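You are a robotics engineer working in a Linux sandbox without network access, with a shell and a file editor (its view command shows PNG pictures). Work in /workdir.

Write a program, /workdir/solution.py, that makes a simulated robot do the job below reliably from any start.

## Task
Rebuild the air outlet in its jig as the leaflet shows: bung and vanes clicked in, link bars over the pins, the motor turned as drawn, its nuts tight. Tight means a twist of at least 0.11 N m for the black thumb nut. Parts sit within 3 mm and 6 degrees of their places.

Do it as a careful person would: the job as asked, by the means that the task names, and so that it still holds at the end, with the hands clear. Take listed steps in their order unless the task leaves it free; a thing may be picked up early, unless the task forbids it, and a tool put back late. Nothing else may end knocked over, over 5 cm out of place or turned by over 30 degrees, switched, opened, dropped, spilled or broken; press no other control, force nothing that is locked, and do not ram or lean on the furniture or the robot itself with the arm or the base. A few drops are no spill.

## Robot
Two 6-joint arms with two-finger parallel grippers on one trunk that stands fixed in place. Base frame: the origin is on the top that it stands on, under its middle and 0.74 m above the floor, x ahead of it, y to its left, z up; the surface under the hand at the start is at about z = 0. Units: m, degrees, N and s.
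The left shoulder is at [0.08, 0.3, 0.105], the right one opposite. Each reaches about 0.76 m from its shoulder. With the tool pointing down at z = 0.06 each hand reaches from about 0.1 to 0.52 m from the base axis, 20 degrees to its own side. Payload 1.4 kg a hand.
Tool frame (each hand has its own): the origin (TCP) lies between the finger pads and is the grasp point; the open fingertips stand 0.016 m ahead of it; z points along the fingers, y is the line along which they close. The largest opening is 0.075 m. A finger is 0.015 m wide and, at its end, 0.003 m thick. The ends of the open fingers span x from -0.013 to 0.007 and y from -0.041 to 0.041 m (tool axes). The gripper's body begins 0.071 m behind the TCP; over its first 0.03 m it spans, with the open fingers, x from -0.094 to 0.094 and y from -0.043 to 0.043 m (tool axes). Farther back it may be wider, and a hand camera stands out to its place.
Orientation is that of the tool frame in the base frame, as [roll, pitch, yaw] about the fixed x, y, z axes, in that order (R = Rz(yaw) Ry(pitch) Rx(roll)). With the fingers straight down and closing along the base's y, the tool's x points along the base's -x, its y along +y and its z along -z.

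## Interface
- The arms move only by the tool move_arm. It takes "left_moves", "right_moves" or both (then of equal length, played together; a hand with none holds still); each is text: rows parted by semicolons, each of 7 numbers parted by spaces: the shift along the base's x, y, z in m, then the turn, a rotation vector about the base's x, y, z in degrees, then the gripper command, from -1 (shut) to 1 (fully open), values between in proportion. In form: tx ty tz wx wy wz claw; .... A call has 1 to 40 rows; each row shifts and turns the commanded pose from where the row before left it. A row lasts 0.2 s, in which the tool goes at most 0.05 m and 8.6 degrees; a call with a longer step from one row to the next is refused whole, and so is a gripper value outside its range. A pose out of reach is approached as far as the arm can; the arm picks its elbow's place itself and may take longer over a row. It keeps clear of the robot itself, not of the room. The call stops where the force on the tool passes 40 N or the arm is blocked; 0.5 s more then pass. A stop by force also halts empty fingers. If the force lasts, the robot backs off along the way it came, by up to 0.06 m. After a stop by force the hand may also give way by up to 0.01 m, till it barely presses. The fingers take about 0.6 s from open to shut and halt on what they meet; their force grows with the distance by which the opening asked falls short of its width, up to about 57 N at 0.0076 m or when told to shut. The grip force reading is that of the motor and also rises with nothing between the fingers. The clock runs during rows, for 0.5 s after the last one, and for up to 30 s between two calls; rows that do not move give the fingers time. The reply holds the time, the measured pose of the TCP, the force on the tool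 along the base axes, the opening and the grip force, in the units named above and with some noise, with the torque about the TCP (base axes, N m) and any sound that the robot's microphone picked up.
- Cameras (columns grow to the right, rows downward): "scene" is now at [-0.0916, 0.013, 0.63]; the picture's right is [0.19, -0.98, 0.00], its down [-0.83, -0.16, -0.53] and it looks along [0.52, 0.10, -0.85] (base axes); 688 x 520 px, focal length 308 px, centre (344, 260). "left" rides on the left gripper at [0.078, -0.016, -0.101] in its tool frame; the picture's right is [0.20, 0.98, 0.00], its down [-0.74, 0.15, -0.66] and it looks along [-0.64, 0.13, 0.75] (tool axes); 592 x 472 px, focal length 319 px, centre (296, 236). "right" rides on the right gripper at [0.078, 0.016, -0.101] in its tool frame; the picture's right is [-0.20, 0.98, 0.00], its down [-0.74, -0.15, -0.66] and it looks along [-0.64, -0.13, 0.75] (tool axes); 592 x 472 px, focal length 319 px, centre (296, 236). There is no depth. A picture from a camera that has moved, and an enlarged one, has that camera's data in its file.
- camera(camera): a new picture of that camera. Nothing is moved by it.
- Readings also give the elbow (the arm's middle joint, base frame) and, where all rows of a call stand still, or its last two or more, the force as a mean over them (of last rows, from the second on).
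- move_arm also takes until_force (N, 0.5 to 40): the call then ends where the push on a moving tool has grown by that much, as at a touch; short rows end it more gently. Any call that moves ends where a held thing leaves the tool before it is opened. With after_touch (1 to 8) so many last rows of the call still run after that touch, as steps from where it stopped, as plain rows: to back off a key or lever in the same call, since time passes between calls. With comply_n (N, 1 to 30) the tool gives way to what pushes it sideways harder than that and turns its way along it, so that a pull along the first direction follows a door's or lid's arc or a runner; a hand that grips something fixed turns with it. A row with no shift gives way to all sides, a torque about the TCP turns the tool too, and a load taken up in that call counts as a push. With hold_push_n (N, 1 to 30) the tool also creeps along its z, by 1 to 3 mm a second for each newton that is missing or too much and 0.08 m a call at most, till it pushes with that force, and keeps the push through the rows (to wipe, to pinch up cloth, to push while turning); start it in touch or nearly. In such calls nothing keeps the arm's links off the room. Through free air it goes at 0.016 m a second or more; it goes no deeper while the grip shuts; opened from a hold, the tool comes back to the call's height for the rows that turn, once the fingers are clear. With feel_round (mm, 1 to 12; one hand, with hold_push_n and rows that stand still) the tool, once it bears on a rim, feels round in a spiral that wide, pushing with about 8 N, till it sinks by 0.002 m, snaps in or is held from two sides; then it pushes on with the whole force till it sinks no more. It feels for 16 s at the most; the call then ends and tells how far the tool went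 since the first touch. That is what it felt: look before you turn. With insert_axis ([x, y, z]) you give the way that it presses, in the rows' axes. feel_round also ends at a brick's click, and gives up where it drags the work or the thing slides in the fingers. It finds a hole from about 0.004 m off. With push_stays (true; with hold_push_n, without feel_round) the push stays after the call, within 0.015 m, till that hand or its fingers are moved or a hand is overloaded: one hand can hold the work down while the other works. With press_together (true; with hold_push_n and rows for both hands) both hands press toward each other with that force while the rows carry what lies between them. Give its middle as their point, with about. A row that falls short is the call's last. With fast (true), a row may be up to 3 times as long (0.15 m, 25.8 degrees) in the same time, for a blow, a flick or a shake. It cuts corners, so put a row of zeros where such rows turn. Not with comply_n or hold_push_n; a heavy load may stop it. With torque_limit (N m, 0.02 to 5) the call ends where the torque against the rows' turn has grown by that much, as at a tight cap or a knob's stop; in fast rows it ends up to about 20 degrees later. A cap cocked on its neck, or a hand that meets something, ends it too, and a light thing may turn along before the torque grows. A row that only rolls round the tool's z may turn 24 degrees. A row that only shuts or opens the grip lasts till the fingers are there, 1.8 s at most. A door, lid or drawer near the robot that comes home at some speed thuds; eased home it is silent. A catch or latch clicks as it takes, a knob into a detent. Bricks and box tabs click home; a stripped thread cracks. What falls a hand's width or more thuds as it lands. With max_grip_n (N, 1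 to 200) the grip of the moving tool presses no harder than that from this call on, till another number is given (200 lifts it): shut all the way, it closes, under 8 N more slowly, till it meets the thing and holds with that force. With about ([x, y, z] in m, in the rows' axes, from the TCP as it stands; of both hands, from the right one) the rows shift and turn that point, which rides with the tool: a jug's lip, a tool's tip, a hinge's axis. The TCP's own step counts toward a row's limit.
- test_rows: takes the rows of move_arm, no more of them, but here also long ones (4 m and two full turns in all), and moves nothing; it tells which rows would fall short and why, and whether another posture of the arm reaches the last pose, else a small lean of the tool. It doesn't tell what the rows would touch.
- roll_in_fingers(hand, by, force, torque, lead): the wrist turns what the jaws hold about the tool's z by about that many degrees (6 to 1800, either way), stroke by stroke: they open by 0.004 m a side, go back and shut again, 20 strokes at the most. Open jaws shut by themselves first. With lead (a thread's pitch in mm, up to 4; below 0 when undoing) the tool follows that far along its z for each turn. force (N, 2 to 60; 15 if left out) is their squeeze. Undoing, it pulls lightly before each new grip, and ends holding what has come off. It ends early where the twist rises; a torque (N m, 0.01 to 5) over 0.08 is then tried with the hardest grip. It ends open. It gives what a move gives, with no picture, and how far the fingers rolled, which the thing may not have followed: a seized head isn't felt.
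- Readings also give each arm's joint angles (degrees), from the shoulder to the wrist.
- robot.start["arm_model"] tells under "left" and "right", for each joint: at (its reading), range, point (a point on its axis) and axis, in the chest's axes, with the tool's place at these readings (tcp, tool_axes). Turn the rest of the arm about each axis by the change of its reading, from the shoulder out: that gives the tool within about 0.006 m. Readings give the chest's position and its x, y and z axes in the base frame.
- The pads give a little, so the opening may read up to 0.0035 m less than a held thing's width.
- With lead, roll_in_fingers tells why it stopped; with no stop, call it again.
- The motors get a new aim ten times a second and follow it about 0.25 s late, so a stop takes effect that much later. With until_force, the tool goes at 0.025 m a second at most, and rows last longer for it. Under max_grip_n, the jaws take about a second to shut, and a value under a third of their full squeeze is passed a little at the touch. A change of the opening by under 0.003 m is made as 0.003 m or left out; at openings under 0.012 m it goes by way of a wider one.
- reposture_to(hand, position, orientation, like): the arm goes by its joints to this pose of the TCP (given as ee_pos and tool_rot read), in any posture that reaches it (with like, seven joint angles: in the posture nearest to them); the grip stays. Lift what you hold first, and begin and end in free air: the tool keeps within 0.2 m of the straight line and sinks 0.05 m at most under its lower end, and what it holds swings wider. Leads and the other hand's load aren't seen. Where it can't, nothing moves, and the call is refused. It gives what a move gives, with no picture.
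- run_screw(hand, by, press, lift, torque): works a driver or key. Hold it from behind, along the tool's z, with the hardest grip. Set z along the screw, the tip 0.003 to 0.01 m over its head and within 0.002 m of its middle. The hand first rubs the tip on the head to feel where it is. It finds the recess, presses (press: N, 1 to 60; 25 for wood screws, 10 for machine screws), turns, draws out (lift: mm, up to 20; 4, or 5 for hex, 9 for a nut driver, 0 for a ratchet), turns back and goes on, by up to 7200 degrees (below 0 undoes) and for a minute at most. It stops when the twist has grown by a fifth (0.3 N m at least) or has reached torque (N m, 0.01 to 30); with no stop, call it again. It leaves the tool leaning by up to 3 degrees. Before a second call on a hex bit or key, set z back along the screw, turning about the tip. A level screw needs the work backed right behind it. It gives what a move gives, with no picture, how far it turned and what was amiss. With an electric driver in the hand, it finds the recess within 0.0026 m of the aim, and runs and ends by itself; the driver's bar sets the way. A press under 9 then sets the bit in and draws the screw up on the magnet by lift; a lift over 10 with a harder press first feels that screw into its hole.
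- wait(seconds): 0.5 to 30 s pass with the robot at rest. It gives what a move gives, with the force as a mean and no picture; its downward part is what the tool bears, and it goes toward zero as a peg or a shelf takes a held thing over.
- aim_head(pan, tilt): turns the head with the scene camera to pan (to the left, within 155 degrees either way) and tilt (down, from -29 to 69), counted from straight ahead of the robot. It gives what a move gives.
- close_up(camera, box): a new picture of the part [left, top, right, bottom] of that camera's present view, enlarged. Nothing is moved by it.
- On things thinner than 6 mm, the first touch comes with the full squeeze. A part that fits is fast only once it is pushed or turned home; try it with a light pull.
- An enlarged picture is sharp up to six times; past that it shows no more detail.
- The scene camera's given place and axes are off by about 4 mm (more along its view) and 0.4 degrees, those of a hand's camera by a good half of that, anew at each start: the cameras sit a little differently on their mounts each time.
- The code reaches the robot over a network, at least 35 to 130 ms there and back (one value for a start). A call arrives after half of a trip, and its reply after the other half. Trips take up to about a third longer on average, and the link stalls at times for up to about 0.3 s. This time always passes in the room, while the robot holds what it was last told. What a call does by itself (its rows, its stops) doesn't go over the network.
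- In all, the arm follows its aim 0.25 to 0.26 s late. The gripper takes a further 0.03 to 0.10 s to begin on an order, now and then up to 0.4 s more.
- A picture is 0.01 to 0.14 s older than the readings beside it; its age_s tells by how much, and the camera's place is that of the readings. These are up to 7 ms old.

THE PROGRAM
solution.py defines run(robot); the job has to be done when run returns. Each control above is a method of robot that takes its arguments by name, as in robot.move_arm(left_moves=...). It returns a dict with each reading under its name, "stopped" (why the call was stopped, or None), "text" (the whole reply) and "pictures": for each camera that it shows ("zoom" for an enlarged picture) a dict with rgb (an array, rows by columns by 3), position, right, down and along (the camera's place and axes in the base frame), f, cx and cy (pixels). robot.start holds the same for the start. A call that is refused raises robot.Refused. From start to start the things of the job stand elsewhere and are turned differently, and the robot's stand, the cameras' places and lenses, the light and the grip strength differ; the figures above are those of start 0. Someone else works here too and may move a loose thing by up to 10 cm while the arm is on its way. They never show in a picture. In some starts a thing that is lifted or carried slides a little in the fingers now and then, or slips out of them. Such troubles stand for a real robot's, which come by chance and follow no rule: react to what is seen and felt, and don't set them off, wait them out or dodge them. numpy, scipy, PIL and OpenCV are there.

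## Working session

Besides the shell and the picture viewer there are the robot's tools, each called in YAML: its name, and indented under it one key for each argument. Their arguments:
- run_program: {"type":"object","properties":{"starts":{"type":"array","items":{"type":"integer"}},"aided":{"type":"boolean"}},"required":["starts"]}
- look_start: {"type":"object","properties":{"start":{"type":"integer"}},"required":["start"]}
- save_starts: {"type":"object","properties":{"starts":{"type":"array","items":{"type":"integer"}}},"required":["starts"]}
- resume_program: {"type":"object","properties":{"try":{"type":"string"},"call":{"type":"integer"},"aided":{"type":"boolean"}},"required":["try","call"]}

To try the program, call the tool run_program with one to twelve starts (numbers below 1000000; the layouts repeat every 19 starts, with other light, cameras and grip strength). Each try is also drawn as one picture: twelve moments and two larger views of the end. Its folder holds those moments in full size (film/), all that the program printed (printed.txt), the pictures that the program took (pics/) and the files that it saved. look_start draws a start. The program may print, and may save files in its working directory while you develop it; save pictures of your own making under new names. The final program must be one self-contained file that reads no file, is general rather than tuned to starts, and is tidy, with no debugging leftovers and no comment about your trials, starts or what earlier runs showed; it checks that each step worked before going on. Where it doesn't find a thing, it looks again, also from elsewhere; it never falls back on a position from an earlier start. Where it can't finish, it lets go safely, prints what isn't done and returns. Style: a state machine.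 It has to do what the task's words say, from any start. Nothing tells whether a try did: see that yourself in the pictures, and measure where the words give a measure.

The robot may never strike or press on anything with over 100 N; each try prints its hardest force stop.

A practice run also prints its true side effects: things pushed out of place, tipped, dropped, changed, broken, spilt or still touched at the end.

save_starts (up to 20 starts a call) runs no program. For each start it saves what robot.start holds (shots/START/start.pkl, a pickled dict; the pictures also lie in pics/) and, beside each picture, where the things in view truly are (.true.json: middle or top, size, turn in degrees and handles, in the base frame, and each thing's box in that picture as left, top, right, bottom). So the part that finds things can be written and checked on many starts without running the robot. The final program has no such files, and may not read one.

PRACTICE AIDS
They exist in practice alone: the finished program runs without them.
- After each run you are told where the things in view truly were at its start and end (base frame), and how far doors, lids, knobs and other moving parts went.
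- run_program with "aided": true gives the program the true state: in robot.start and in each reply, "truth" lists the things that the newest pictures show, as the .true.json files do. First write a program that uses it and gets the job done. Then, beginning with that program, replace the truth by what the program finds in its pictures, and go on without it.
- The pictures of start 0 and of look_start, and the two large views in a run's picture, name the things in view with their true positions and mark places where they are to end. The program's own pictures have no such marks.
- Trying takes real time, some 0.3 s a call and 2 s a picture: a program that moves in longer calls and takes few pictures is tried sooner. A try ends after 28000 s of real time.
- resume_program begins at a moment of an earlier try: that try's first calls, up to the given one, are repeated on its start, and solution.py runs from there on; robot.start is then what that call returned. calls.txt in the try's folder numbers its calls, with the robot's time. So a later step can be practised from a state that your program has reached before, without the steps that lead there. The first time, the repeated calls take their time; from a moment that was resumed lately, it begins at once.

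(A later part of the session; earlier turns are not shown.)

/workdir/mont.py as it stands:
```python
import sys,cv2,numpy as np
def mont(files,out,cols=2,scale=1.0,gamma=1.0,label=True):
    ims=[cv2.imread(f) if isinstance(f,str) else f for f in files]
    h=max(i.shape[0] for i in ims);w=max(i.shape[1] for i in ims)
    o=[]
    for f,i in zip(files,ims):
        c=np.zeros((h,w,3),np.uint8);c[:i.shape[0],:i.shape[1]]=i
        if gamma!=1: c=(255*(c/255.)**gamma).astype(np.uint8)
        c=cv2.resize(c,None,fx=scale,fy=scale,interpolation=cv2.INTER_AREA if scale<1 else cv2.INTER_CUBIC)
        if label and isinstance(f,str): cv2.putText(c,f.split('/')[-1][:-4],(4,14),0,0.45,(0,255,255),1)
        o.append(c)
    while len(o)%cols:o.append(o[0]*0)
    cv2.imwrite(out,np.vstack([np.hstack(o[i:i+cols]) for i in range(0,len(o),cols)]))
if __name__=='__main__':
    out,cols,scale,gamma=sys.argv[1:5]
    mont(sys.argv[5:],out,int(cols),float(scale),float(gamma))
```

View /workdir/runs/022_start13/film.png

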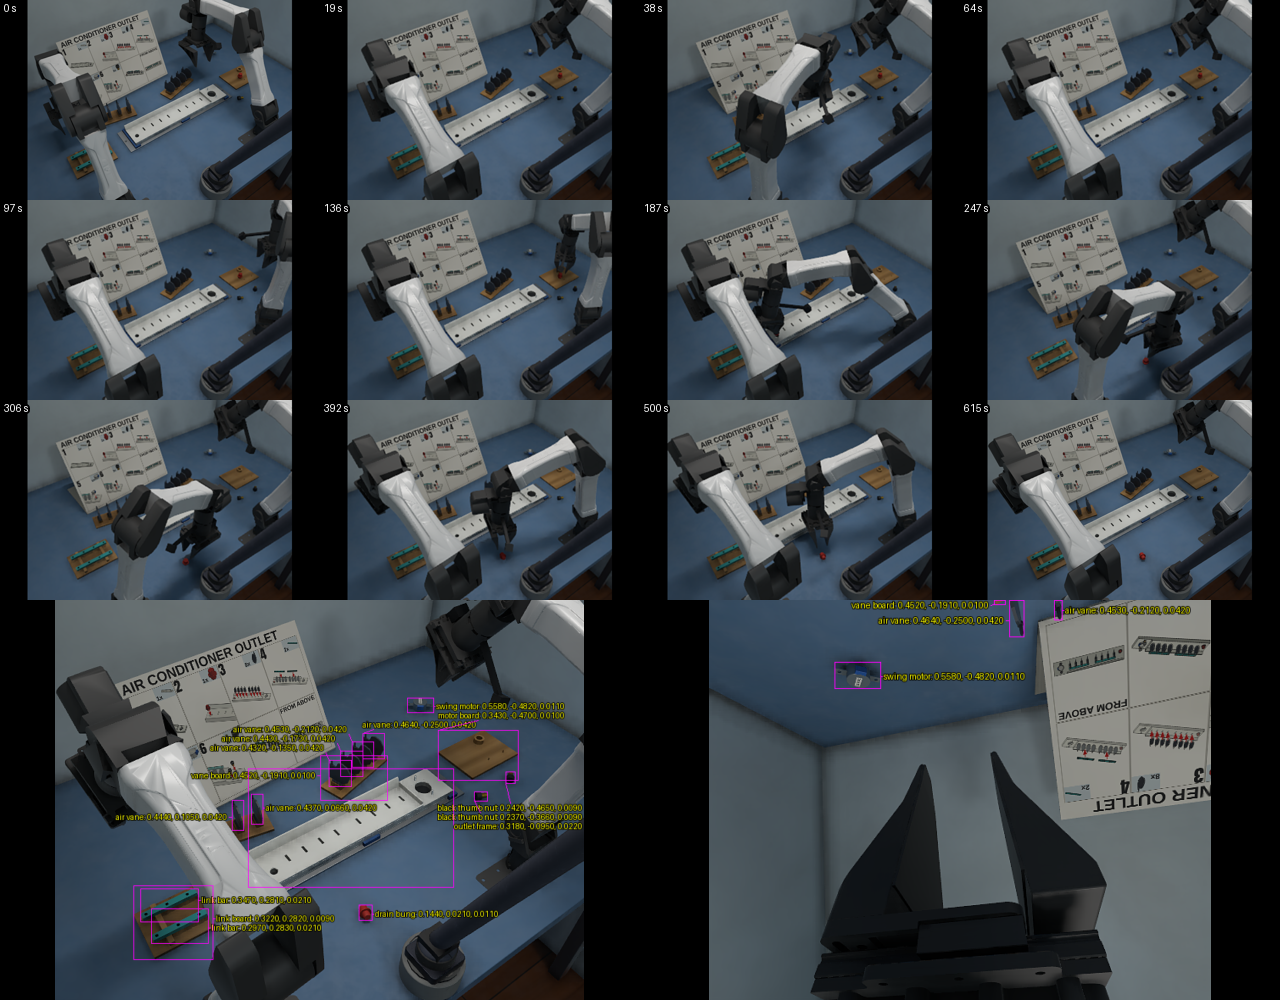

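```bash
cd /workdir; sed -n '90,120p' runs/022_start13/calls.txt | cut -c1-220; awk '/WORLD/{f=1} f' runs/022_start13/log.txt | tail -n +91 | cut -c1-200 | head -50; grep -n "drain bung press" -A9 runs/021_start13/log.txt | cut -c1-160 | head -14
```

```text
90 165.7 s move_arm
91 167.7 s move_arm
92 169.1 s move_arm
93 170.4 s move_arm
94 171.8 s move_arm
95 173.2 s move_arm
96 174.5 s move_arm
97 175.9 s move_arm
98 177.3 s move_arm
99 178.8 s move_arm
100 181.2 s move_arm
101 181.3 s close_up
102 183.4 s move_arm
103 183.4 s close_up
104 185.5 s move_arm
105 187.1 s move_arm
106 188.7 s move_arm
107 190.2 s move_arm
108 192.6 s move_arm
109 194.0 s move_arm
110 195.9 s move_arm
111 208.0 s move_arm
112 208.1 s close_up
113 209.8 s move_arm
114 210.5 s move_arm
115 211.7 s move_arm
116 214.2 s move_arm
117 216.1 s move_arm
118 222.4 s move_arm
119 229.0 s move_arm
120 230.2 s move_arm
 124 drain bung plan t234 real385 left F[-2.1  2.5 -1.6] gap 34.2
 124   move left final cost 0.2 to [312.9 110.7  10.4] lean 0>0
 124 drain bung pick t234 real386 left F[-2.1  2.5 -1.6] gap 34.2
 127    fit bung OK sup 0.96 n161 col 0.99 sh 1.00 at [127.9  26.2  16. ] yaw -109 up 1.00 moved [ 1.   0.2  0.2 -0.4 -0.7 -1.6] n067
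 127 drain bung plan t238 real390 left F[ 1.3 -3.7  0.5] gap 34.2
 127   move left final cost 0.2 to [312.9 110.7  10.4] lean 0>0
 127 drain bung pick t238 real390 left F[ 1.3 -3.7  0.5] gap 34.2
 130    fit bung OK sup 0.96 n159 col 0.99 sh 1.00 at [128.3  26.2  15.9] yaw -113 up 1.00 moved [ 0.   0.3 -0.1 -0.2 -0.5 -7.2] n068
 130 drain bung plan t241 real394 left F[-0.1  0.2 -1.9] gap 34.2
 130   move left final cost 0.2 to [312.9 110.7  10.4] lean 0>0
 130 drain bung pick t241 real395 left F[-0.1  0.2 -1.9] gap 34.2
 133    fit bung OK sup 0.97 n163 col 0.99 sh 1.00 at [128.2  26.4  15.6] yaw -113 up 1.00 moved [-0.  -0.3 -0.3 -0.3 -0.6 -3.1] n069
 133 drain bung plan t244 real399 left F[ 0.2 -3.4 -0.4] gap 34.2
 133   move left final cost 0.2 to [312.9 110.7  10.4] lean 0>0
 133 drain bung pick t244 real399 left F[ 0.2 -3.4 -0.4] gap 34.2
 136    fit bung OK sup 0.98 n159 col 0.99 sh 1.00 at [128.2  26.   15.2] yaw -105 up 1.00 moved [ 0.4  0.1 -0.4 -0.3 -0.6  4.4] n070
 136 drain bung plan t248 real405 left F[-0.3  1.4  0. ] gap 34.2
 136   move left final cost 0.2 to [312.9 110.7  10.4] lean 0>0
 136 drain bung pick t248 real405 left F[-0.3  1.4  0. ] gap 34.2
 139    fit bung OK sup 0.99 n161 col 0.99 sh 1.00 at [128.1  26.5  14.9] yaw -111 up 1.00 moved [-0.3 -0.3 -0.3 -0.2 -0.5 -4.5] n071
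 139 drain bung plan t251 real410 left F[-0.4  1.4 -0.2] gap 34.2
 139   move left final cost 0.2 to [312.9 110.7  10.4] lean 0>0
 139 drain bung pick t251 real410 left F[-0.4  1.4 -0.2] gap 34.2
 142    fit bung OK sup 0.98 n158 col 0.99 sh 1.00 at [128.6  25.8  15.6] yaw -110 up 1.00 moved [ 0.6  0.7  0.7 -0.  -0.5 -4.8] n072
 143       steer [-1.  -0.2 -0.8] F[ 0.3 -1.   1.8] gap 34.2
 144    fit bung OK sup 0.98 n231 col 0.99 sh 1.00 at [127.8  25.9  14.8] yaw -111 up 1.00 moved [ 0.4 -0.9 -0.9 -0.3 -0.6  1.3] n073
 145       steer [-0.8 -0.6  5. ] F[ 0.5 -3.3 -0.1] gap 34.2
 146       steer [-2.3  6.1  2.7] F[ 0.4 -2.2 -1.3] gap 34.2
 147       steer [-4.4  3.1  8.7] F[-0.6  0.2  1.7] gap 34.2
 148       steer [-5.  10.8  6.1] F[-0.1 -1.  -1.5] gap 34.2
 149       steer [-5.9  5.2 11.7] F[0.6 0.1 2.5] gap 34.2
 149   SETBACK Setback('the hand does not get round it')
 149 drain bung recover t273 real431 left F[0.6 0.1 2.5] gap 34.2
 150       steer [-5.1 -2.2 16.7] F[ 0.6 -0.3 -0.8] gap 34.2
 150 drain bung choose t276 real433 left F[ 0.6 -0.3 -0.8] gap 34.2
 150 drain bung plan t276 real433 left F[ 0.6 -0.3 -0.8] gap 34.2
 150   move left final cost 0.2 to [312.9 110.7  10.4] lean 0>0
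 150 drain bung pick t276 real433 left F[ 0.6 -0.3 -0.8] gap 34.2
 153    fit bung OK sup 0.97 n159 col 0.99 sh 1.00 at [126.1  28.4  15. ] yaw -111 up 1.00 moved [-1.6 -2.4  0.2 -0.2 -0.5 -0.9] n074
 153 drain bung plan t279 real437 left F[-0.9  1.7 -0.9] gap 34.2
 153   move left final cost 0.2 to [312.9 110.7  10.4] lean 0>0
 153 drain bung pick t279 real437 left F[-0.9  1.7 -0.9] gap 34.2
 156    fit bung OK sup 0.98 n166 col 0.99 sh 1.00 at [124.5  27.9  15.4] yaw -87 up 1.00 moved [ 0.8 -1.6  0.4 -0.2 -0.5  9.4] n075
 156 drain bung plan t282 real441 left F[ 0.  -1.8 -0.3] gap 34.2
 156   move left final cost 0.2 to [312.9 110.7  10.4] lean 0>0
 156 drain bung pick t282 real441 left F[ 0.  -1.8 -0.3] gap 34.2
 159    fit bung OK sup 1.00 n164 col 0.99 sh 1.00 at [125.7  28.4  15.5] yaw -90 up 1.00 moved [-0.5  1.   0.1 -0.3 -0.6  7.8] n076
 159 drain bung plan t286 real446 left F[ 0.9 -1.   0.7] gap 34.2
 159   move left final cost 0.2 to [312.9 110.7  10.4] lean 0>0
 159 drain bung pick t286 real446 left F[ 0.9 -1.   0.7] gap 34.2
90:  74 drain bung press t123 real146 right off [-0.1 -0.1  1.2] [ 0. -0.  0.] F[0.2 0.4 1.7] gap 14.6
91-  75       press 5 off [-0.5 -0.8 -0. ] [-0.1  0.1  0. ] F[-1.2 -0.8  3.9] gap 14.6
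92-  76       press 9 off [-0.6 -1.  -1.2] [-0.2  0.1 -0. ] F[ 1.2  1.2 10. ] gap 14.6
93-  77       press 13 off [-1.1 -1.2 -2.3] [-0.3  0.3 -0.1] F[-0.2  0.3 13.6] gap 14.6
94-  78       press 17 off [-1.9 -1.  -3.2] [-0.2  0.5 -0. ] F[-0.8 -1.3 15.7] gap 14.6
95-  79       press 21 off [-2.7 -1.1 -4.5] [-0.3  0.7 -0.1] F[-0.3 -2.  18.7] gap 14.6
96-  80    !! snap None
97-  80       press 25 off [-4.1 -2.8 -7.6] [-0.6  1.  -0.1] F[-1.8 -0.3 22.9] gap 14.6
98-  81       press 0 off [-0.1 -0.4 -1.7] [-0.1 -0.  -0.1] F[-1.1 -1.8 -0.8] gap 14.6
99-  81 drain bung release t132 real159 right off [-0.1 -0.4 -1.7] [-0.1 -0.  -0.1] F[-1.1 -1.8 -0.8] gap 14.6
```

```bash
cd /workdir; grep -n "vane 4 choose" runs/022_start6/log.txt | head -1; awk '/vane 4 choose/{f=1} f' runs/022_start6/log.txt | head -24 | cut -c1-190; echo; awk '/nut 1 choose/{f=1} f' runs/022_start15/log.txt | head -75 | cut -c1-190
```

```text
 544 nut 1 choose t1010 real1437 right F[-2.1  2.  -2.8] gap 35.7
 544 nut 1 plan t1010 real1437 right F[-2.1  2.  -2.8] gap 35.7
 544 nut 1 find t1010 real1437 right F[-2.1  2.  -2.8] gap 35.7
 545    frame False 0.00 n0 tcp moved [0. 0. 0.] [0. 0. 0.] n161
 545   survey right [ 238.6 -465.9  269.3] walls [ 800. -620.  620.] lost ['nut']
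 547    frame False 0.00 n0 tcp moved [0. 0. 0.] [0. 0. 0.] n162
 547   survey right [ 360.8 -201.5  272. ] walls [ 800. -620.  620.] lost ['nut']
 550    frame False 0.00 n0 tcp moved [0. 0. 0.] [0. 0. 0.] n163
 550   survey left [362.5 284.  274.3] walls [ 800. -620.  620.] lost ['nut']
 552    frame True 0.89 n167 tcp moved [-0.7 -0.   0.4] [-0.1  0.1 -0.1] 
 552   survey left [124.4  -0.7 273.5] walls [ 800. -620.  620.] lost ['nut']
 554    frame False 0.95 n30 tcp moved [0. 0. 0.] [0. 0. 0.] n164
 554   survey left [-11.3 133.3 231.5] walls [ 800. -620.  620.] lost ['nut']
 556    frame False 0.00 n0 tcp moved [0. 0. 0.] [0. 0. 0.] n165
 556   survey left [171.5 443.  235.9] walls [ 800. -620.  620.] lost ['nut']
 558    frame True 0.90 n117 tcp moved [-0.   0.3  0. ] [-0.   0.   0.1] 
 558   survey left [154.  423.  271.6] walls [ 800. -620.  620.] lost ['nut']
 559   survey scene [ -80.4   38.8 1474.5] walls [ 800. -620.  620.] lost ['nut']
 561    frame True 0.91 n314 tcp moved [-0.  -0.4 -0.3] [-0.1  0.1  0.1] 
 561   survey left [ 87.4 261.8 271. ] walls [ 800. -620.  620.] lost ['nut']
 563    frame False 0.00 n0 tcp moved [0. 0. 0.] [0. 0. 0.] n166
 563   survey left [392.2 290.7 240.4] walls [ 800. -620.  620.] lost ['nut']
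 566    frame True 0.89 n265 tcp moved [ 0.6  0.8 -0.3] [ 0.1 -0.   0.1] 
 566   survey left [277.5 101.  239.6] walls [ 800. -620.  620.] lost ['nut']
 569    frame True 0.87 n157 tcp moved [-0.1  0.2 -0.1] [ 0.1  0.1 -0. ] 
 569   survey right [ 196.2 -391.5  265.8] walls [ 800. -620.  620.] lost ['nut']
 571    frame False 0.00 n0 tcp moved [0. 0. 0.] [0. 0. 0.] n167
 571   survey right [ 321.9 -339.9  237.8] walls [ 800. -620.  620.] lost ['nut']
 573    frame True 0.89 n258 tcp moved [-0.3 -0.3  0. ] [-0.   0.1  0. ] 
 573   survey right [181.5 -67.7 270.6] walls [ 800. -620.  620.] lost ['nut']
 575    frame False 0.00 n0 tcp moved [0. 0. 0.] [0. 0. 0.] n168
 575   survey right [225.5 -42.8 236.8] walls [ 800. -620.  620.] lost ['nut']
 577    frame True 0.94 n235 tcp moved [-1.1 -0.1  0.4] [0.  0.  0.2] 
 577   survey right [131.8   5.6 272.3] walls [ 800. -620.  620.] lost ['nut']
 579    frame False 0.92 n20 tcp moved [0. 0. 0.] [0. 0. 0.] n169
 579   survey right [   2.5 -134.8  233.8] walls [ 800. -620.  620.] lost ['nut']
 581    frame False 0.00 n0 tcp moved [0. 0. 0.] [0. 0. 0.] n170
 581   survey right [ 115.9 -323.7  273. ] walls [ 800. -620.  620.] lost ['nut']
 583    frame True 0.82 n296 tcp moved [ 0.7 -0.1  0.5] [ 0.1 -0.1 -0.2] n171
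 583   survey right [  81.8 -248.5  268.1] walls [ 800. -620.  620.] lost ['nut']
 585    frame False 0.00 n0 tcp moved [0. 0. 0.] [0. 0. 0.] n172
 585   survey right [ 346.2 -438.1  268.6] walls [ 800. -620.  620.] lost ['nut']
 585   SETBACK Setback('it is not found')
 585 nut 1 recover t1144 real1586 right F[-5.1  2.2 -3.2] gap 35.7
 585 nut 1 choose t1144 real1586 right F[-5.1  2.2 -3.2] gap 35.7
 585 nut 1 plan t1144 real1586 right F[-5.1  2.2 -3.2] gap 35.7
 585 nut 1 find t1144 real1586 right F[-5.1  2.2 -3.2] gap 35.7
 586    frame False 0.00 n0 tcp moved [0. 0. 0.] [0. 0. 0.] n173
 586   survey right [ 346.3 -438.1  268.6] walls [ 800. -620.  620.] lost ['nut']
 588    frame False 0.00 n0 tcp moved [0. 0. 0.] [0. 0. 0.] n174
 588   survey right [ 330.8 -126.2  263.8] walls [ 800. -620.  620.] lost ['nut']
 591    frame False 0.00 n0 tcp moved [0. 0. 0.] [0. 0. 0.] n175
 591   survey left [366.5 283.4 270.1] walls [ 800. -620.  620.] lost ['nut']
 593    frame False 0.00 n0 tcp moved [0. 0. 0.] [0. 0. 0.] n176
 593   survey left [294.7 404.8 239.2] walls [ 800. -620.  620.] lost ['nut']
 595    frame False 0.00 n0 tcp moved [0. 0. 0.] [0. 0. 0.] n177
 595   survey left [223.  466.5 271.7] walls [ 800. -620.  620.] lost ['nut']
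 597    frame True 0.91 n170 tcp moved [0.4 0.8 0.3] [ 0.1 -0.   0.1] 
 597   survey left [121.7  -1.7 272. ] walls [ 800. -620.  620.] lost ['nut']
 599    frame False 0.80 n26 tcp moved [0. 0. 0.] [0. 0. 0.] n178
 599   survey left [-13.2 131.8 234.6] walls [ 800. -620.  620.] lost ['nut']
 600   survey scene [ -80.4   38.8 1474.5] walls [ 800. -620.  620.] lost ['nut']
 602    frame True 0.92 n325 tcp moved [ 0.5 -0.5  0.5] [-0.2 -0.1  0. ] 
 602   survey left [ 91.8 261.1 271. ] walls [ 800. -620.  620.] lost ['nut']
 604    frame True 0.88 n264 tcp moved [0.8 0.  0. ] [-0.1 -0.1  0.1] 
 604   survey left [280.1  96.2 241.3] walls [ 800. -620.  620.] lost ['nut']
 606    frame False 0.91 n33 tcp moved [0. 0. 0.] [0. 0. 0.] n179
 606   survey left [102.8 439.5 230.8] walls [ 800. -620.  620.] lost ['nut']
 609    frame True 0.90 n129 tcp moved [0.  0.  0.1] [ 0. -0. -0.] 
 609   survey right [ 198.6 -393.8  266.6] walls [ 800. -620.  620.] lost ['nut']
 611    frame False 0.00 n0 tcp moved [0. 0. 0.] [0. 0. 0.] n180
 611   survey right [ 321.6 -336.4  237.1] walls [ 800. -620.  620.] lost ['nut']
 613    frame True 0.92 n252 tcp moved [-0.1 -0.2  0.2] [ 0.  0. -0.] 
 613   survey right [181.4 -69.8 271.4] walls [ 800. -620.  620.] lost ['nut']
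 615    frame True 0.99 n97 tcp moved [-0.1  0.   0.1] [ 0. -0.  0.] 
```

```bash
cd /workdir; grep -n "choose" runs/022_start15/log.txt | cut -c1-80 | head -40; grep -n "nut 1 plan" runs/022_start15/log.txt | head -3;  awk '/nut 1 plan/{f=1} f' runs/022_start15/log.txt | head -52 | cut -c1-180; echo; awk '/vane 4 plan/{f=1} f' runs/022_start6/log.txt | head -16 | cut -c1-190
```

```text
80:  70 drain bung choose t108 real197 left F[ 1.7 -0.7  1.4] gap 75.1
101:  86 drain bung choose t149 real246 left off [-4.   0.5 19.9] [-0.   0.4 -0.
120:  97 drain bung choose t166 real269 left off [-2.6  1.2 20.5] [0.2 0.3 0. ] 
146: 113 drain bung choose t188 real302 left F[ 1.3  0.6 -3. ] gap 34.3
180: 139 vane 1 choose t230 real362 left F[ 0.6  0.9 -2.6] gap 34.3
210: 161 vane 2 choose t267 real415 left F[ 0.5  0.5 -1.5] gap 34.3
238: 181 vane 3 choose t300 real464 left F[ 0.3  0.6 -2.3] gap 34.3
300: 229 vane 4 choose t374 real573 left F[ 0.2  1.8 -1.5] gap 34.3
334: 256 vane 5 choose t424 real643 right F[ 0.   0.2 -2.5] gap 34.3
362: 276 vane 6 choose t460 real700 right F[ 1.1  0.1 -2.8] gap 34.3
391: 297 vane 7 choose t493 real756 right F[ 0.2 -0.1 -2.4] gap 34.3
414: 314 vane 8 choose t523 real806 right off [ 1.1  1.5 24.5] [ 0.3 -0.4  0.1] 
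429: 321 vane 8 choose t534 real829 right off [-0.5 -0.5 23.5] [ 0.1 -0.1  0. ] 
450: 334 vane 8 choose t554 real867 right off [ 2.1  0.5 21.8] [ 0.6 -0.9 -0. ] 
467: 343 vane 8 choose t567 real888 right off [-1.6  0.7 21.5] [ 0.2 -0.2  0.2] 
496: 362 vane 8 choose t594 real939 right F[ 1.1  0.2 -2. ] gap 34.3
528: 388 link bar 1 choose t646 real1011 left F[-0.5 -1.2 -2.7] gap 34.0
557: 413 link bar 2 choose t700 real1068 left off [-1.   2.1 22.6] [-0.9 -0.7  0
582: 429 link bar 2 choose t724 real1098 left F[-1.  -0.4 -1.9] gap 33.7
609: 451 motor choose t766 real1156 right off [ 1.   0.7 24.8] [ 0.2 -0.5  0.1] 
629: 462 motor choose t782 real1187 right F[ 0.5 -0.8 -1.7] gap 53.4
723: 544 nut 1 choose t1010 real1437 right F[-2.1  2.  -2.8] gap 35.7
767: 585 nut 1 choose t1144 real1586 right F[-5.1  2.2 -3.2] gap 35.7
811: 627 nut 1 choose t1285 real1717 left F[0.5 0.8 1. ] gap 33.7
861: 674 nut 1 choose t1430 real1865 right F[-2.3 -2.6 -2.5] gap 35.7
909: 721 nut 1 choose t1586 real2010 right F[2.1 1.4 2. ] gap 35.7
953: 766 nut 1 choose t1736 real2164 left F[2.  0.6 1.5] gap 33.7
630: 462 nut 1 plan t782 real1187 right F[ 0.5 -0.8 -1.7] gap 53.4
653: 483 nut 1 plan t827 real1252 right F[-0.4  0.6 -2.4] gap 35.7
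675: 500 nut 1 plan t874 real1308 right F[1.6 2.  0.5] gap 35.7
 462 nut 1 plan t782 real1187 right F[ 0.5 -0.8 -1.7] gap 53.4
 462   move right final cost 2.4 to [ 348.6 -170.    25.9] lean 39>51
 462 nut 1 pick t782 real1188 right F[ 0.5 -0.8 -1.7] gap 53.4
 465    fit nut OK sup 0.89 n103 col 0.54 sh 1.00 at [ 525.8 -236.5    6. ] yaw 173 up -0.03 moved [-2.6  3.5 -5.1  0.7 -2.   2.5] n135
 466       steer [ 1.   2.6 -0.1] F[ 0.3 -1.3  1.7] gap 36.4
 467    fit nut OK sup 0.81 n127 col 0.42 sh 1.00 at [ 524.1 -239.8    7.4] yaw 45 up 0.02 moved [ 1.2 -1.2  3.6 -0.5  0.9 -0. ] n136
 468       steer [-5.2 -0.   0.2] F[-5.  -1.3  3.7] gap 36.4
 469       steer [-1.7  0.4 -6.3] F[ 5.2  0.7 -1. ] gap 36.4
 470       steer [-7.2 -3.9  0.6] F[-5.6 -2.3  6.7] gap 36.0
 471       steer [ 0.2 -0.2  0.4] F[ 3.7  0.8 -1.1] gap 36.4
 472       steer [ 1.9 -0.2 -0.2] F[-3.4 -1.4  0.7] gap 36.4
 474       steer [1.1 0.1 1.1] off [185.7 -62.6   2.7] [-58.4 -98.8 110.6] F[ 0.5  0.5 -2.2] gap 16.7
 474 nut 1 insert t807 real1216 right off [185.7 -62.6   2.7] [-58.4 -98.8 110.6] F[ 0.5  0.5 -2.2] gap 16.7
 477    frame True 0.79 n163 tcp moved [1.  1.  1.1] [ 0.  -1.   0.5] n137
 477    held 0.82/0.10 0.88/0.10 0.89/0.09 shift [-0.6 -0.6 -2.3] [-0.1 -2.1 -0. ] n138
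 478       steer [ 0.6  0.3 -2.3] off [ 0.6  0.1 11. ] [-0.3 -0.  -0.1] F[-0.6 -0.6  1.6] gap 16.7
 479    frame True 0.83 n162 tcp moved [-0.3 -0.2  0.2] [ 0.1 -0.1 -0. ] n139
 479    held 0.85/0.10 0.87/0.10 shift [-0. -0. -0.] [-0.1 -0.1  0. ] n140
 480       steer [ 0.2  0.5 -0.6] off [ 0.4  0.6 -0.6] [ 0.2 -0.2 -0.1] F[-0.4  0.1  1.8] gap 16.7
 480 nut 1 press t822 real1243 right off [ 0.4  0.6 -0.6] [ 0.2 -0.2 -0.1] F[-0.4  0.1  1.8] gap 16.7
 481       press 0 off [ 0.4  0.6 -0.5] [ 0.2 -0.2 -0.1] F[-1.2 -0.6 -1.1] gap 16.7
 481 nut 1 release t824 real1248 right off [ 0.4  0.6 -0.5] [ 0.2 -0.2 -0.1] F[-1.2 -0.6 -1.1] gap 16.7
 483       steer [-0.  -0.3  3. ] F[-0.4  0.6 -2.4] gap 35.7
 483 nut 1 plan t827 real1252 right F[-0.4  0.6 -2.4] gap 35.7
 483 nut 1 check t827 real1252 right F[-0.4  0.6 -2.4] gap 35.7
 484    frame True 0.78 n103 tcp moved [ 0.1 -0.3 -0. ] [ 0.1  0.1 -0.2] n141
 484    fit nut NO sup 0.74 n104 col 0.11 sh 0.97 at [ 348.6 -168.9   35.1] yaw -106 up 1.00 moved [ 0.  -0.3 -1.7  1.1 -2.2 -0.5] n142
 485    frame True 0.88 n266 tcp moved [ 0.3  0.3 -0.3] [-0.   0.3 -0. ] 
 485    fit nut NO sup 0.96 n61 col 0.02 sh 0.97 at [ 348.6 -168.9   35.6] yaw -105 up 1.00 moved [-0.1 -0.3 -1.2  0.8 -1.8 -0.1] n143
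 485 nut 1 find t827 real1256 right F[-0.4  0.6 -2.4] gap 35.7
 486    frame True 0.80 n228 tcp moved [ 0.1  0.1 -0. ] [ 0. -0.  0.] n144
 486   survey right [ 345.5 -239.   192.9] walls [ 800. -620.  620.] lost ['nut']
 489    frame True 0.80 n112 tcp moved [ 0.7 -0.1  0.4] [ 0.1 -0.1 -0.1] n145
 489   survey right [ 155.3 -322.8  238. ] walls [ 800. -620.  620.] lost ['nut']
 491    frame True 0.93 n304 tcp moved [ 0.2 -0.2  0.3] [-0.  -0.1  0.1] 
 491   survey right [228.1  -8.3 237.7] walls [ 800. -620.  620.] lost ['nut']
 493    frame True 0.91 n230 tcp moved [ 0.1 -1.   0.1] [-0.2 -0.1 -0. ] 
 493   survey right [129.9   4.3 271.3] walls [ 800. -620.  620.] lost ['nut']
 495    frame False 0.00 n0 tcp moved [0. 0. 0.] [0. 0. 0.] n146
 495   survey right [ 183.6 -258.7  237.8] walls [ 800. -620.  620.] lost ['nut']
 497    frame False 0.00 n0 tcp moved [0. 0. 0.] [0. 0. 0.] n147
 497   survey right [ 366.5 -200.7  269.7] walls [ 800. -620.  620.] lost ['nut']
 499    frame True 0.91 n129 tcp moved [ 0.5 -0.1  0.3] [ 0.  -0.2 -0. ] 
 499   survey right [  -1.9 -196.9  238.1] walls [ 800. -620.  620.] lost ['nut']
 500    fit nut OK sup 0.95 n79 col 0.56 sh 0.89 at [ 354.7 -169.6   34.5] yaw 155 up 1.00 moved [  0.5   1.1   2.    0.5  -1.2 -32. ] n148
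 500 nut 1 plan t874 real1308 right F[1.6 2.  0.5] gap 35.7
 500   move right final cost 0.0 to [ 348.6 -170.    25.9] lean 0>0
 500 nut 1 pick t874 real1308 right F[1.6 2.  0.5] gap 35.7
 503    fit nut NO sup 0.77 n98 col 0.10 sh 0.94 at [ 349.4 -170.7   34. ] yaw -17 up 1.00 moved [-8.6 -3.5  1.5  0.9  2.1 -2.3] n149
 503 nut 1 find t881 real1315 right F[-4.2 -0.9 -2.2] gap 35.7
 504    frame True 0.92 n225 tcp moved [ 0.7 -0.  -0.3] [ 0.  -0.1 -0. ] 
 504   survey right [ 289.7 -134.   197.7] walls [ 800. -620.  620.] lost ['nut']

 457 vane 4 plan t793 real1061 left F[ 0.8  0.8 -1.5] gap 33.6
 457   move left final cost 0.6 to [319.  51.  21.] lean 15>15
 457 vane 4 pick t793 real1061 left F[ 0.8  0.8 -1.5] gap 33.6
 460    fit vane board NO sup 0.71 n321 col 0.77 sh 1.00 at [432.6 141.5  36.7] yaw 7 up 1.00 moved [ 1.1  0.1 -0.9  0.   0.1 -0. ] n156
 460 vane 4 find t798 real1066 left F[-5.1  3.2 -2.6] gap 33.6
 461    frame False 1.00 n18 tcp moved [0. 0. 0.] [0. 0. 0.] n157
 461   survey left [332.7  56.8 186.1] walls [ 800. -620.  620.] lost ['vane board']
 462    fit vane board NO sup 0.71 n319 col 0.80 sh 1.00 at [432.5 141.7  36.7] yaw 7 up 1.00 moved [ 0.9 -0.8 -1.3  0.1  0.  -1.5] n158
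 463    fit vane board NO sup 0.43 n133 col 0.49 sh 0.86 at [426.5 220.5  31.5] yaw -173 up 1.00 moved [-10.    0.3  -6.5   0.1   2.3  -3.3] n159
 464    fit vane board NO sup 0.40 n159 col 0.45 sh 0.89 at [449.8  23.2  34.6] yaw -173 up 1.00 moved [12.4  0.9 -3.4  1.   1.  -8. ] n160
 466    frame True 0.96 n464 tcp moved [ 0.4  0.4 -0.4] [0.2 0.  0. ] 
 466   survey left [206.4  64.8 237.3] walls [ 800. -620.  620.] lost ['vane board']
 467    fit vane board OK sup 0.88 n319 col 0.65 sh 0.88 at [432.7 141.7  37. ] yaw 7 up 1.00 moved [-1.5 -3.  -1.   0.1  0.2  1.4] n161
 467 vane 4 plan t804 real1080 left F[ 3.9 -2.4  1.2] gap 33.6
 467   move left final cost 0.6 to [319.  51.  21.] lean 15>15
 467 vane 4 pick t804 real1080 left F[ 3.9 -2.4  1.2] gap 33.6
```

```bash
cd /workdir; python3 mont.py tmp/m.png 3 0.75 1.0 runs/022_start15/n136.jpg runs/022_start15/n138.jpg runs/022_start15/n142.jpg runs/022_start15/n143.jpg runs/022_start15/n149.jpg runs/022_start6/n156.jpg; cat dev.py | head -80
```

```text
import glob,json,pickle,os
import numpy as np, cv2
np.set_printoptions(precision=2,suppress=True,linewidth=180)
for _f in sorted(glob.glob('/workdir/src/*.py')): exec(compile(open(_f).read(),_f,'exec'),globals())
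from mont import mont
def load(path):
    path=glob.glob(path if path.endswith('.png') else path+'*.png')[0]
    d=json.load(open(path[:-4]+'.json')); d['rgb']=cv2.imread(path)[:,:,::-1].copy(); p=Picture(d); p.name=path; return p
def canvas(pic,k=1,gamma=0.7):
    im=(255*(pic.rgb[:,:,::-1]/255.)**gamma).astype(np.uint8)
    return cv2.resize(im,None,fx=k,fy=k,interpolation=cv2.INTER_CUBIC) if k!=1 else np.ascontiguousarray(im)
def draw(im,pic,shape,placed,obst=None,k=1,col=(0,255,0),step=4):
    o=Outline(shape,placed,pic,obst,step=step,most=3000)
    for p,b in zip(o.pixels,o.border):
        q=np.round((p+0.5)*k-0.5).astype(int)
        if 0<=q[0]<im.shape[1] and 0<=q[1]<im.shape[0]: im[q[1]:q[1]+(2 if k>1.5 else 1),q[0]:q[0]+(2 if k>1.5 else 1)]=col if b else (0,200,255)
    return im
def onplane(pic,px,z,T=None):
    T=pic.pose if T is None else T
    d=pic.ray(px)@T[:3,:3].T
    return T[:3,3]+d*((z-T[2,3])/d[...,2])[...,None]
def grid(pic,box,k,gamma=0.6,every=20):
    x0,y0,x1,y1=box
    im=canvas(pic,1,gamma)[y0:y1,x0:x1]; im=cv2.resize(im,None,fx=k,fy=k,interpolation=cv2.INTER_CUBIC)
    for x in range(-(-x0//every)*every,x1,every):
        X=int((x-x0+0.5)*k); cv2.putText(im,str(x),(X-10,10),0,0.35,(0,255,255),1)
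        for y in range(-(-y0//every)*every,y1,every):
            Y=int((y-y0+0.5)*k); cv2.drawMarker(im,(X,Y),(0,255,255),0,5)
    for y in range(-(-y0//every)*every,y1,every): cv2.putText(im,str(y),(0,int((y-y0+0.5)*k)+4),0,0.35,(0,255,255),1)
    return im
def shapefit(fn,par,sig,groups,reach=(6,4,3,3),verbose=True):
    """groups: list of dict(pics=[..],pose=cam-from-object,doubt=..,obst=..)"""
    names=[k for k in par if sig.get(k,sig.get('*',1))>0]; p0=dict(par); par=dict(par); n=len(names)
    S=np.array([sig.get(k,sig.get('*',1)) for k in names])
    for g in groups: g.setdefault('prior',g['pose'].copy())
    for span in reach:
        cache={}
        rows=[];offs=[];strs=[]
        N=n+6*len(groups)
        for gi,g in enumerate(groups):
            a=g.get('arg',())
            if a not in cache:
                sh=fn(par,*a); cache[a]=sh,[(fn({**par,k:par[k]+0.01},*a).ends-sh.ends)/0.01 for k in names]
            sh,d=cache[a]
            for pic in g['pics']:
                o=Outline(sh,g['pose'],pic,g.get('obst'),step=5,most=900)
                if len(o.edge)<4: continue
                p=apply(g['pose'],o.points)
                pull=np.c_[o.across,-np.sum(o.across*p[:,:2],1)/p[:,2]]*pic.f/p[:,2:]@g['pose'][:3,:3]
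                A=np.zeros((len(p),N)); A[:,n+6*gi:n+6*gi+6]=np.c_[pull,np.cross(o.points,pull)]
                for j,dd in enumerate(d):
                    A[:,j]=np.sum(pull*(dd[o.edge,0]*(1-o.share[:,None])+dd[o.edge,1]*o.share[:,None]),1)
                w,s=o.search(pic,span); rows.append(A);offs.append(w);strs.append(s)
        A,offs,strs=map(np.concatenate,(rows,offs,strs))
        stiff=np.linalg.inv(__import__("scipy.linalg").linalg.block_diag(np.diag(S**2.),*[g["doubt"] for g in groups]))
        away=np.r_[[par[k]-p0[k] for k in names],np.concatenate([as_six(inv(g['prior'])@g['pose']) for g in groups])]
        move=np.zeros(N)
        for width in np.geomspace(0.6*span,max(0.7,0.15*span),10):
            miss=offs-(A@move)[:,None]; w=strs*np.exp(-0.5*(miss/width)**2); w/=w.sum(1,keepdims=True)+0.25
            tot=w.sum(1)/(2+width**2); info=A.T@(A*tot[:,None])+stiff
            move=np.linalg.solve(info,A.T@((w*offs).sum(1)/(2+width**2))-stiff@away)
        for j,k in enumerate(names): par[k]+=move[j]
        for gi,g in enumerate(groups): g['pose']=g['pose']@offset(move[n+6*gi:n+6*gi+6])
    sd=np.sqrt(np.diag(np.linalg.inv(info)))
    if verbose:
        print('rms',np.sqrt((w*miss**2).sum()/w.sum()).round(2),'inl',w.sum(1).mean().round(2),' '.join('%s=%.2f(%.2f)'%(k,par[k],s) for k,s in zip(names,sd)))
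    return par
def coarse(shape,pic,guess,obst=None,reach=40,turns=(0,)):
    """image shift search -> camera rotation"""
    g=cv2.GaussianBlur(pic.rgb.astype(np.float32),(0,0),1.5)
    gx=cv2.Sobel(g,-1,1,0)/8;gy=cv2.Sobel(g,-1,0,1)/8
    best=None
    for t in turns:
        T=turn(EZ,t*DEG)@guess
        o=Outline(shape,T,pic,obst,step=5,most=300)
        d=np.stack(np.meshgrid(np.arange(-reach,reach+1,2),np.arange(-reach,reach+1,2)),-1).reshape(-1,2)
        P=o.pixels[:,None]+d[None]
        v=np.abs(pic.sample(P,gx)*o.across[:,None,:1]+pic.sample(P,gy)*o.across[:,None,1:]).max(2)
        sc=(v/(v+3)).mean(0); i=sc.argmax()
        if best is None or sc[i]>best[0]:
```

View /workdir/tmp/m.png

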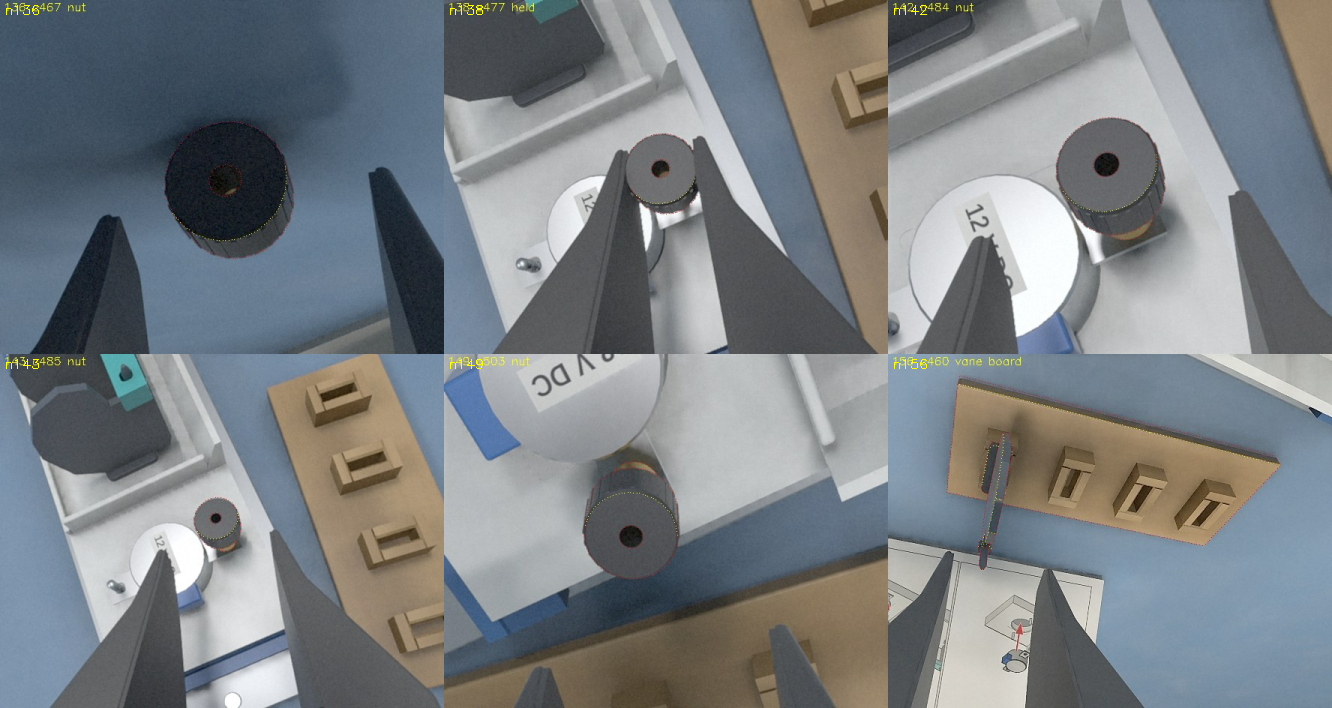

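```bash
cd /workdir; for r in 021_start6 021_start14 021_start11 022_start6 022_start15; do echo == $r; grep -A1 " press t" runs/$r/log.txt | grep -v '^--' | paste - - | sed -E 's/real[0-9]+ //; s/t[0-9]+ //; s/gap [0-9.]+//g; s/ +/ /g' | cut -c1-190; done
```

```text
== 021_start6
 81 drain bung press left off [ 1.3 -0.6 1.4] [-0.1 -0.3 -0. ] F[-1.8 -0.4 4.7] 	 82 press 5 off [ 0.6 -0.3 0.7] [-0.1 -0.2 0. ] F[-0.8 -1. 12.1] 
 107 vane 1 press left off [-0.5 -0. 1.3] [-0. 0.1 0. ] F[ 0.7 -1. 5. ] 	 108 press 5 off [-0.7 0. 0.9] [0. 0.2 0. ] F[ 0.5 -0.1 9.7] 
 131 vane 2 press left off [-0.8 0. 4.7] [ 0.1 0.1 -0.2] F[ 1.2 -1. 6.9] 	 132 press 5 off [-1. 0.2 4.1] [ 0.1 0.1 -0.2] F[ 0.7 -1.5 11.9] 
 152 vane 3 press left off [ 0.1 0.3 13.5] [-0.3 -0.6 -0. ] F[ 0.7 -0.9 15.3] 	 153 press 5 off [ 0. 0.4 12.8] [-0.8 -1.3 -0. ] F[ 0.1 -0.6 18.2] 
 161 vane 3 press left off [ 1.1 -1. 12. ] [-0.3 -0.4 0. ] F[-0.5 -1.1 15.5] 	 162 press 5 off [ 1.1 -0.9 11.7] [-0.9 -1. 0. ] F[-0.3 -0.7 18.2] 
 171 vane 3 press left off [ 2.3 -0.3 12.6] [-0.2 -0.4 -0.1] F[ 0.5 -0.8 15.5] 	 172 press 5 off [ 2.2 -0.2 12.2] [-0.7 -1.1 -0.1] F[-1.1 -0.9 18.2] 
 179 vane 3 press left off [-0.2 -1.2 13.9] [-0.4 -0.3 -0.1] F[ 0.6 -0.9 15.4] 	 180 press 5 off [-0.4 -1.1 13.6] [-0.8 -0.7 -0.1] F[ 0.6 -0.1 17.9] 
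 186 vane 3 press left off [-0.4 1.4 4.3] [0.2 0.4 0. ] F[ 0.8 -0.8 7.7] 	 187 press 5 off [-0.6 1.5 3.9] [0.2 0.4 0. ] F[ 1.2 -1. 10.3] 
 211 vane 3 press left off [-2.7 1.3 4.5] [ 0.2 1. -0.2] F[ 0.1 -0.8 9.6] 	 212 press 5 off [-3.1 1.6 4.2] [ 0.2 1. -0.2] F[ 0.7 0. 10.5] 
 241 vane 3 press left off [-6. 6.7 2.8] [ 0.9 1.7 -0.1] F[ 2.4 2.4 11.1] 	 242 press 5 off [-5.5 7.6 2.7] [0.9 1.7 0. ] F[ 2.4 -0.7 11.1] 
== 021_start14
 108 drain bung press left off [ 1.1 -0.4 1.3] [-0.2 -0.2 -0. ] F[ 1.6 -1.5 6.5] 	 109 press 5 off [ 1.2 -0.4 0.9] [-0.1 -0.2 -0. ] F[ 0.5 0.3 10.6] 
 134 vane 1 press left off [-1.9 1.8 9.2] [ 0.4 0.4 -0. ] F[ 0.1 -0.1 14.7] 	 135 press 5 off [-2.2 1.9 8.3] [ 0.4 0.5 -0. ] F[ 0.3 -0.9 18.5] 
 143 vane 1 press left off [-1.7 1.1 9.5] [ 0.2 0.2 -0. ] F[-0.1 0.5 16.2] 	 144 press 5 off [-2. 1.2 8.9] [ 0.1 0.1 -0. ] F[ 0.6 -0.5 17.6] 
 150 vane 1 press left off [-0. 0.9 1.2] [0.1 0.3 0. ] F[-0.3 -0.5 4.7] 	 151 press 5 off [-0.1 0.9 0.7] [0.1 0.4 0. ] F[-0.6 0.4 9.7] 
 174 vane 2 press left off [-0.2 0.3 1.2] [0. 0.2 0.1] F[-1.3 0.3 5.1] 	 175 press 5 off [-0.2 0.3 0.7] [0. 0.2 0.1] F[ 0.6 -1.8 10.2] 
 236 vane 3 press left off [ 1.2 -0.1 10.8] [ 0.1 -0. -0. ] F[-1. -0.4 13.7] 	 237 press 5 off [0.6 0.3 9.5] [-0.1 -0.3 -0. ] F[-0.5 -0.1 16.5] 
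 247 vane 3 press left off [-0.4 0.5 1.9] [0.1 0.2 0. ] F[-0.6 -0.2 6.9] 	 248 press 5 off [-0.6 0.7 1.4] [0.1 0.2 0. ] F[-0.7 -0.2 10.1] 
 271 vane 4 press left off [ 0.1 0.5 12.4] [0. 0.1 0.1] F[ 0. -1. 13.9] 	 272 press 5 off [-0.2 0.9 11.2] [0. 0. 0.1] F[-2.3 0.1 16. ] 
 279 vane 4 press left off [-0.3 0. 11.7] [-0.1 -0.1 -0.1] F[-1.1 0.5 15.7] 	 280 press 5 off [-0.7 0.4 10.7] [-0.5 -0.4 -0.1] F[-1.3 0.5 17.8] 
 289 vane 4 press left off [ 1.2 -0. 12.3] [ 0. -0.2 -0.1] F[-0.9 -0.2 13.4] 	 290 press 5 off [ 1. 0.3 11.2] [-0.2 -0.4 -0.1] F[-1.3 0.6 17.1] 
 297 vane 4 press left off [-0.4 -0.5 11.9] [-0.2 -0.2 0. ] F[-1.1 -0.3 14.8] 	 298 press 5 off [-0.4 -0.5 11.3] [-0.3 -0.2 0. ] F[-1.1 0.2 16.8] 
 308 vane 4 press left off [ 0.2 1.3 12. ] [-0.1 -0.1 -0.1] F[-0.8 -0.8 14.9] 	 309 press 5 off [-0.1 1.7 11. ] [-0.3 -0.3 -0.1] F[-1.3 0.8 16.1] 
 319 vane 4 press left off [-0.2 -1.3 12.7] [-0.2 -0.2 -0. ] F[-0.6 1.2 15.1] 	 320 press 5 off [-0.8 -1.2 11.9] [-0.5 -0.5 -0.1] F[-0.5 0.5 19.3] 
 330 vane 4 press left off [ 5.5 -3.2 12.7] [-0.6 -0.7 -0.1] F[-0.8 0.7 14.6] 	 331 press 5 off [ 4.9 -3.4 11.4] [-0.9 -0.9 -0.2] F[-1.7 1.6 17.4] 
 339 vane 4 press left off [-2. -0.6 11.9] [-0.2 -0.4 0. ] F[-1.1 0.3 16.4] 	 340 press 5 off [-2.3 -0.3 11.4] [-0.5 -0.6 0. ] F[-1.5 -0.3 18.1] 
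== 021_start11
 99 drain bung press right off [0.6 2. 3.2] [ 0.6 -0.3 0.1] F[2.5 5.8 1.1] 	 100 press 5 off [0.8 1.9 0.9] [ 0.5 -0.4 0.1] F[1.6 3.8 7.3] 
 124 vane 1 press left off [0.1 0. 0.6] [0.1 0. 0. ] F[-0.4 0.2 4.9] 	 125 press 5 off [0. 0.1 0.2] [0.1 0. 0.1] F[ 1.7 -0.8 8.6] 
 146 vane 2 press left off [-0.1 0.2 1. ] [0.1 0.2 0.1] F[-0.2 0. 5.8] 	 147 press 5 off [-0.3 -0.3 0.6] [0.1 0.3 0. ] F[ 0.6 -0.8 9.6] 
== 022_start6
 380 drain bung press left off [ 1.7 -0.7 1.1] [-0. -0.2 -0.2] F[-1.4 0.9 6. ] 	 381 press 5 off [ 1.4 -0.9 0.6] [-0. -0. -0.2] F[-2.1 0.4 11.6] 
 404 vane 1 press left off [-0.6 0.2 2.1] [ 0.1 -0.1 -0. ] F[0.3 0.1 4.5] 	 405 press 5 off [-0.7 0.3 1.6] [ 0.1 -0.1 -0. ] F[ 0.2 -0.8 10.4] 
 426 vane 2 press left off [0.3 0.3 1.6] [-0.1 -0.1 0.1] F[ 0.5 -0.2 5.6] 	 427 press 5 off [0.1 0.4 1.3] [-0.1 -0.1 0.1] F[ 1.2 -0.4 9.6] 
 450 vane 3 press left off [-0.5 -0.1 1.5] [-0.1 -0.2 -0.1] F[ 0.4 -0.3 5.7] 	 451 press 5 off [-0.7 0. 0.6] [-0.1 -0.2 -0.1] F[ 1.3 -1.4 9.8] 
== 022_start15
 84 drain bung press left off [-1.1 -0.5 10. ] [-0.2 -0.1 -0.1] F[-0.1 -0.3 13.8] 	 85 press 5 off [-1.7 -0.3 9.1] [-0.3 -0.3 -0.1] F[ 0.3 -0.4 18.8] 
 95 drain bung press left off [-1.8 0.9 10.1] [0.1 0.1 0. ] F[ 0. 0.1 14.3] 	 96 press 5 off [-2.2 1.1 9.3] [ 0.1 -0.1 0. ] F[-0.9 0.4 18.5] 
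 104 drain bung press left off [1.5 0.1 1. ] [ 0.1 -0.1 -0.1] F[-0.3 -1.3 6.9] 	 105 press 5 off [1.4 0.1 0.8] [ 0.1 -0. -0.1] F[-0.2 -0.1 10.3] 
 132 vane 1 press left off [-0.7 0.4 1.5] [ 0.1 -0.1 -0.1] F[ 1.5 -1.3 7.1] 	 133 press 5 off [-0.8 0.4 1.1] [ 0.1 -0. -0.1] F[ 0.4 -0.5 9.2] 
 154 vane 2 press left off [-0.1 0.7 1.2] [0.1 0. 0. ] F[1.1 0.2 6.8] 	 155 press 5 off [-0. 0.7 0.8] [0.1 0. 0. ] F[ 1.7 0.4 10.1] 
 174 vane 3 press left off [ 0.1 -0.2 1.5] [ 0. 0.1 -0.1] F[ 0.1 -1.3 6.8] 	 175 press 5 off [ 0.1 -0.1 1.2] [ 0. 0.1 -0.1] F[ 1.6 -2.1 10.7] 
 222 vane 4 press left off [ 0.8 -0. 4. ] [-0.1 -0.1 -0. ] F[-0.2 0. 2.3] 	 223 press 5 off [0.3 0.4 0.7] [-0.1 -0.1 -0. ] F[ 1.7 -1.2 6.9] 
 249 vane 5 press right off [ 0.3 -0.6 1.4] [-0.2 0.1 -0.2] F[ 0.4 -0.3 4.7] 	 250 press 5 off [ 0.2 -0.6 1.3] [-0.2 0.1 -0.1] F[ 1.2 3.8 10. ] 
 269 vane 6 press right off [-0.6 0. 1.1] [-0.3 0.1 0. ] F[-0.2 0.2 5.4] 	 270 press 5 off [-0.8 -0.2 0.2] [-0.3 0.1 0. ] F[ 2.4 2.7 11.2] 
 289 vane 7 press right off [-0.2 0.4 1.2] [-0.1 0. 0.2] F[0.7 0.1 6.4] 	 290 press 5 off [-0.5 0.5 1. ] [-0.1 0. 0.2] F[1.5 1.7 8.3] 
 312 vane 8 press right off [-1.2 -0.3 9.1] [-0. 0.1 0.1] F[ 0.5 0.9 14. ] 	 313 press 5 off [-1.7 -0.6 8. ] [ 0.1 -0. 0.1] F[ 0. -0.3 14.4] 
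 319 vane 8 press right off [-0.6 -0.7 8.7] [-0.2 0.3 0. ] F[ 0.6 0.8 15.6] 	 320 press 5 off [-0.9 -0.8 7.8] [0. 0. 0.] F[ 1.3 1.3 15.3] 
 332 vane 8 press right off [ 1.1 -0.3 9.3] [ 0. -0.1 -0. ] F[ 0.4 0.4 14.5] 	 333 press 5 off [ 0.9 -0.4 9. ] [ 0.3 -0.5 -0. ] F[-0.4 -0.3 15.7] 
 341 vane 8 press right off [-2. 0.2 9.9] [-0. 0.1 0.2] F[ 1.5 -0.1 13. ] 	 342 press 5 off [-2.5 -0.1 8.9] [ 0.2 -0.2 0.2] F[ 1.5 1.1 15.2] 
 354 vane 8 press right off [0.7 0.8 0.4] [-0.1 -0.1 -0.1] F[0.4 0.1 2. ] 	 355 press 5 off [ 0.3 0.5 -0.4] [-0.2 0. -0.1] F[0.9 0.3 6.3] 
 382 link bar 1 press left off [ 0.8 -1. 1.2] [ 0.1 0.2 -0.1] F[ 0.4 -0.5 1.3] 	 383 press 5 off [ 0.4 -1.4 0.5] [ 0. 0.3 -0. ] F[1.3 0. 8. ] 
 411 link bar 2 press left off [-0.5 1.7 12.4] [-0.3 -0.2 0.1] F[ 3.5 -3.6 8.8] 	 412 press 5 off [-0.7 1.9 11.4] [-0.9 -0.7 0.1] F[ 2.9 -4.1 11.8] 
 424 link bar 2 press left off [0.4 0.4 1.8] [-0.5 -0.3 0.1] F[ 4.2 -4.1 1.7] 	 425 press 5 off [ 0.4 0.4 -1.2] [-0.6 -0.4 0.1] F[ 2.6 -1.9 8.2] 
 449 motor press right off [-0.1 0.2 10.8] [ 0.1 -0.3 0.1] F[-0.1 -0.1 12. ] 	 450 press 5 off [-0.2 0.1 10.2] [ 0.1 -0.4 0.1] F[ 0.9 -0.3 18.7] 
 458 motor press right off [ 0.1 -0.6 -0.2] [ 0.1 -0.2 -0.2] F[ 0.6 -0.2 3.6] 	 459 press 0 off [ 0.1 -0.6 -0.2] [ 0.1 -0.2 -0.2] F[0.4 0.8 1.6] 
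 480 nut 1 press right off [ 0.4 0.6 -0.6] [ 0.2 -0.2 -0.1] F[-0.4 0.1 1.8] 	 481 press 0 off [ 0.4 0.6 -0.5] [ 0.2 -0.2 -0.1] F[-1.2 -0.6 -1.1] 
```

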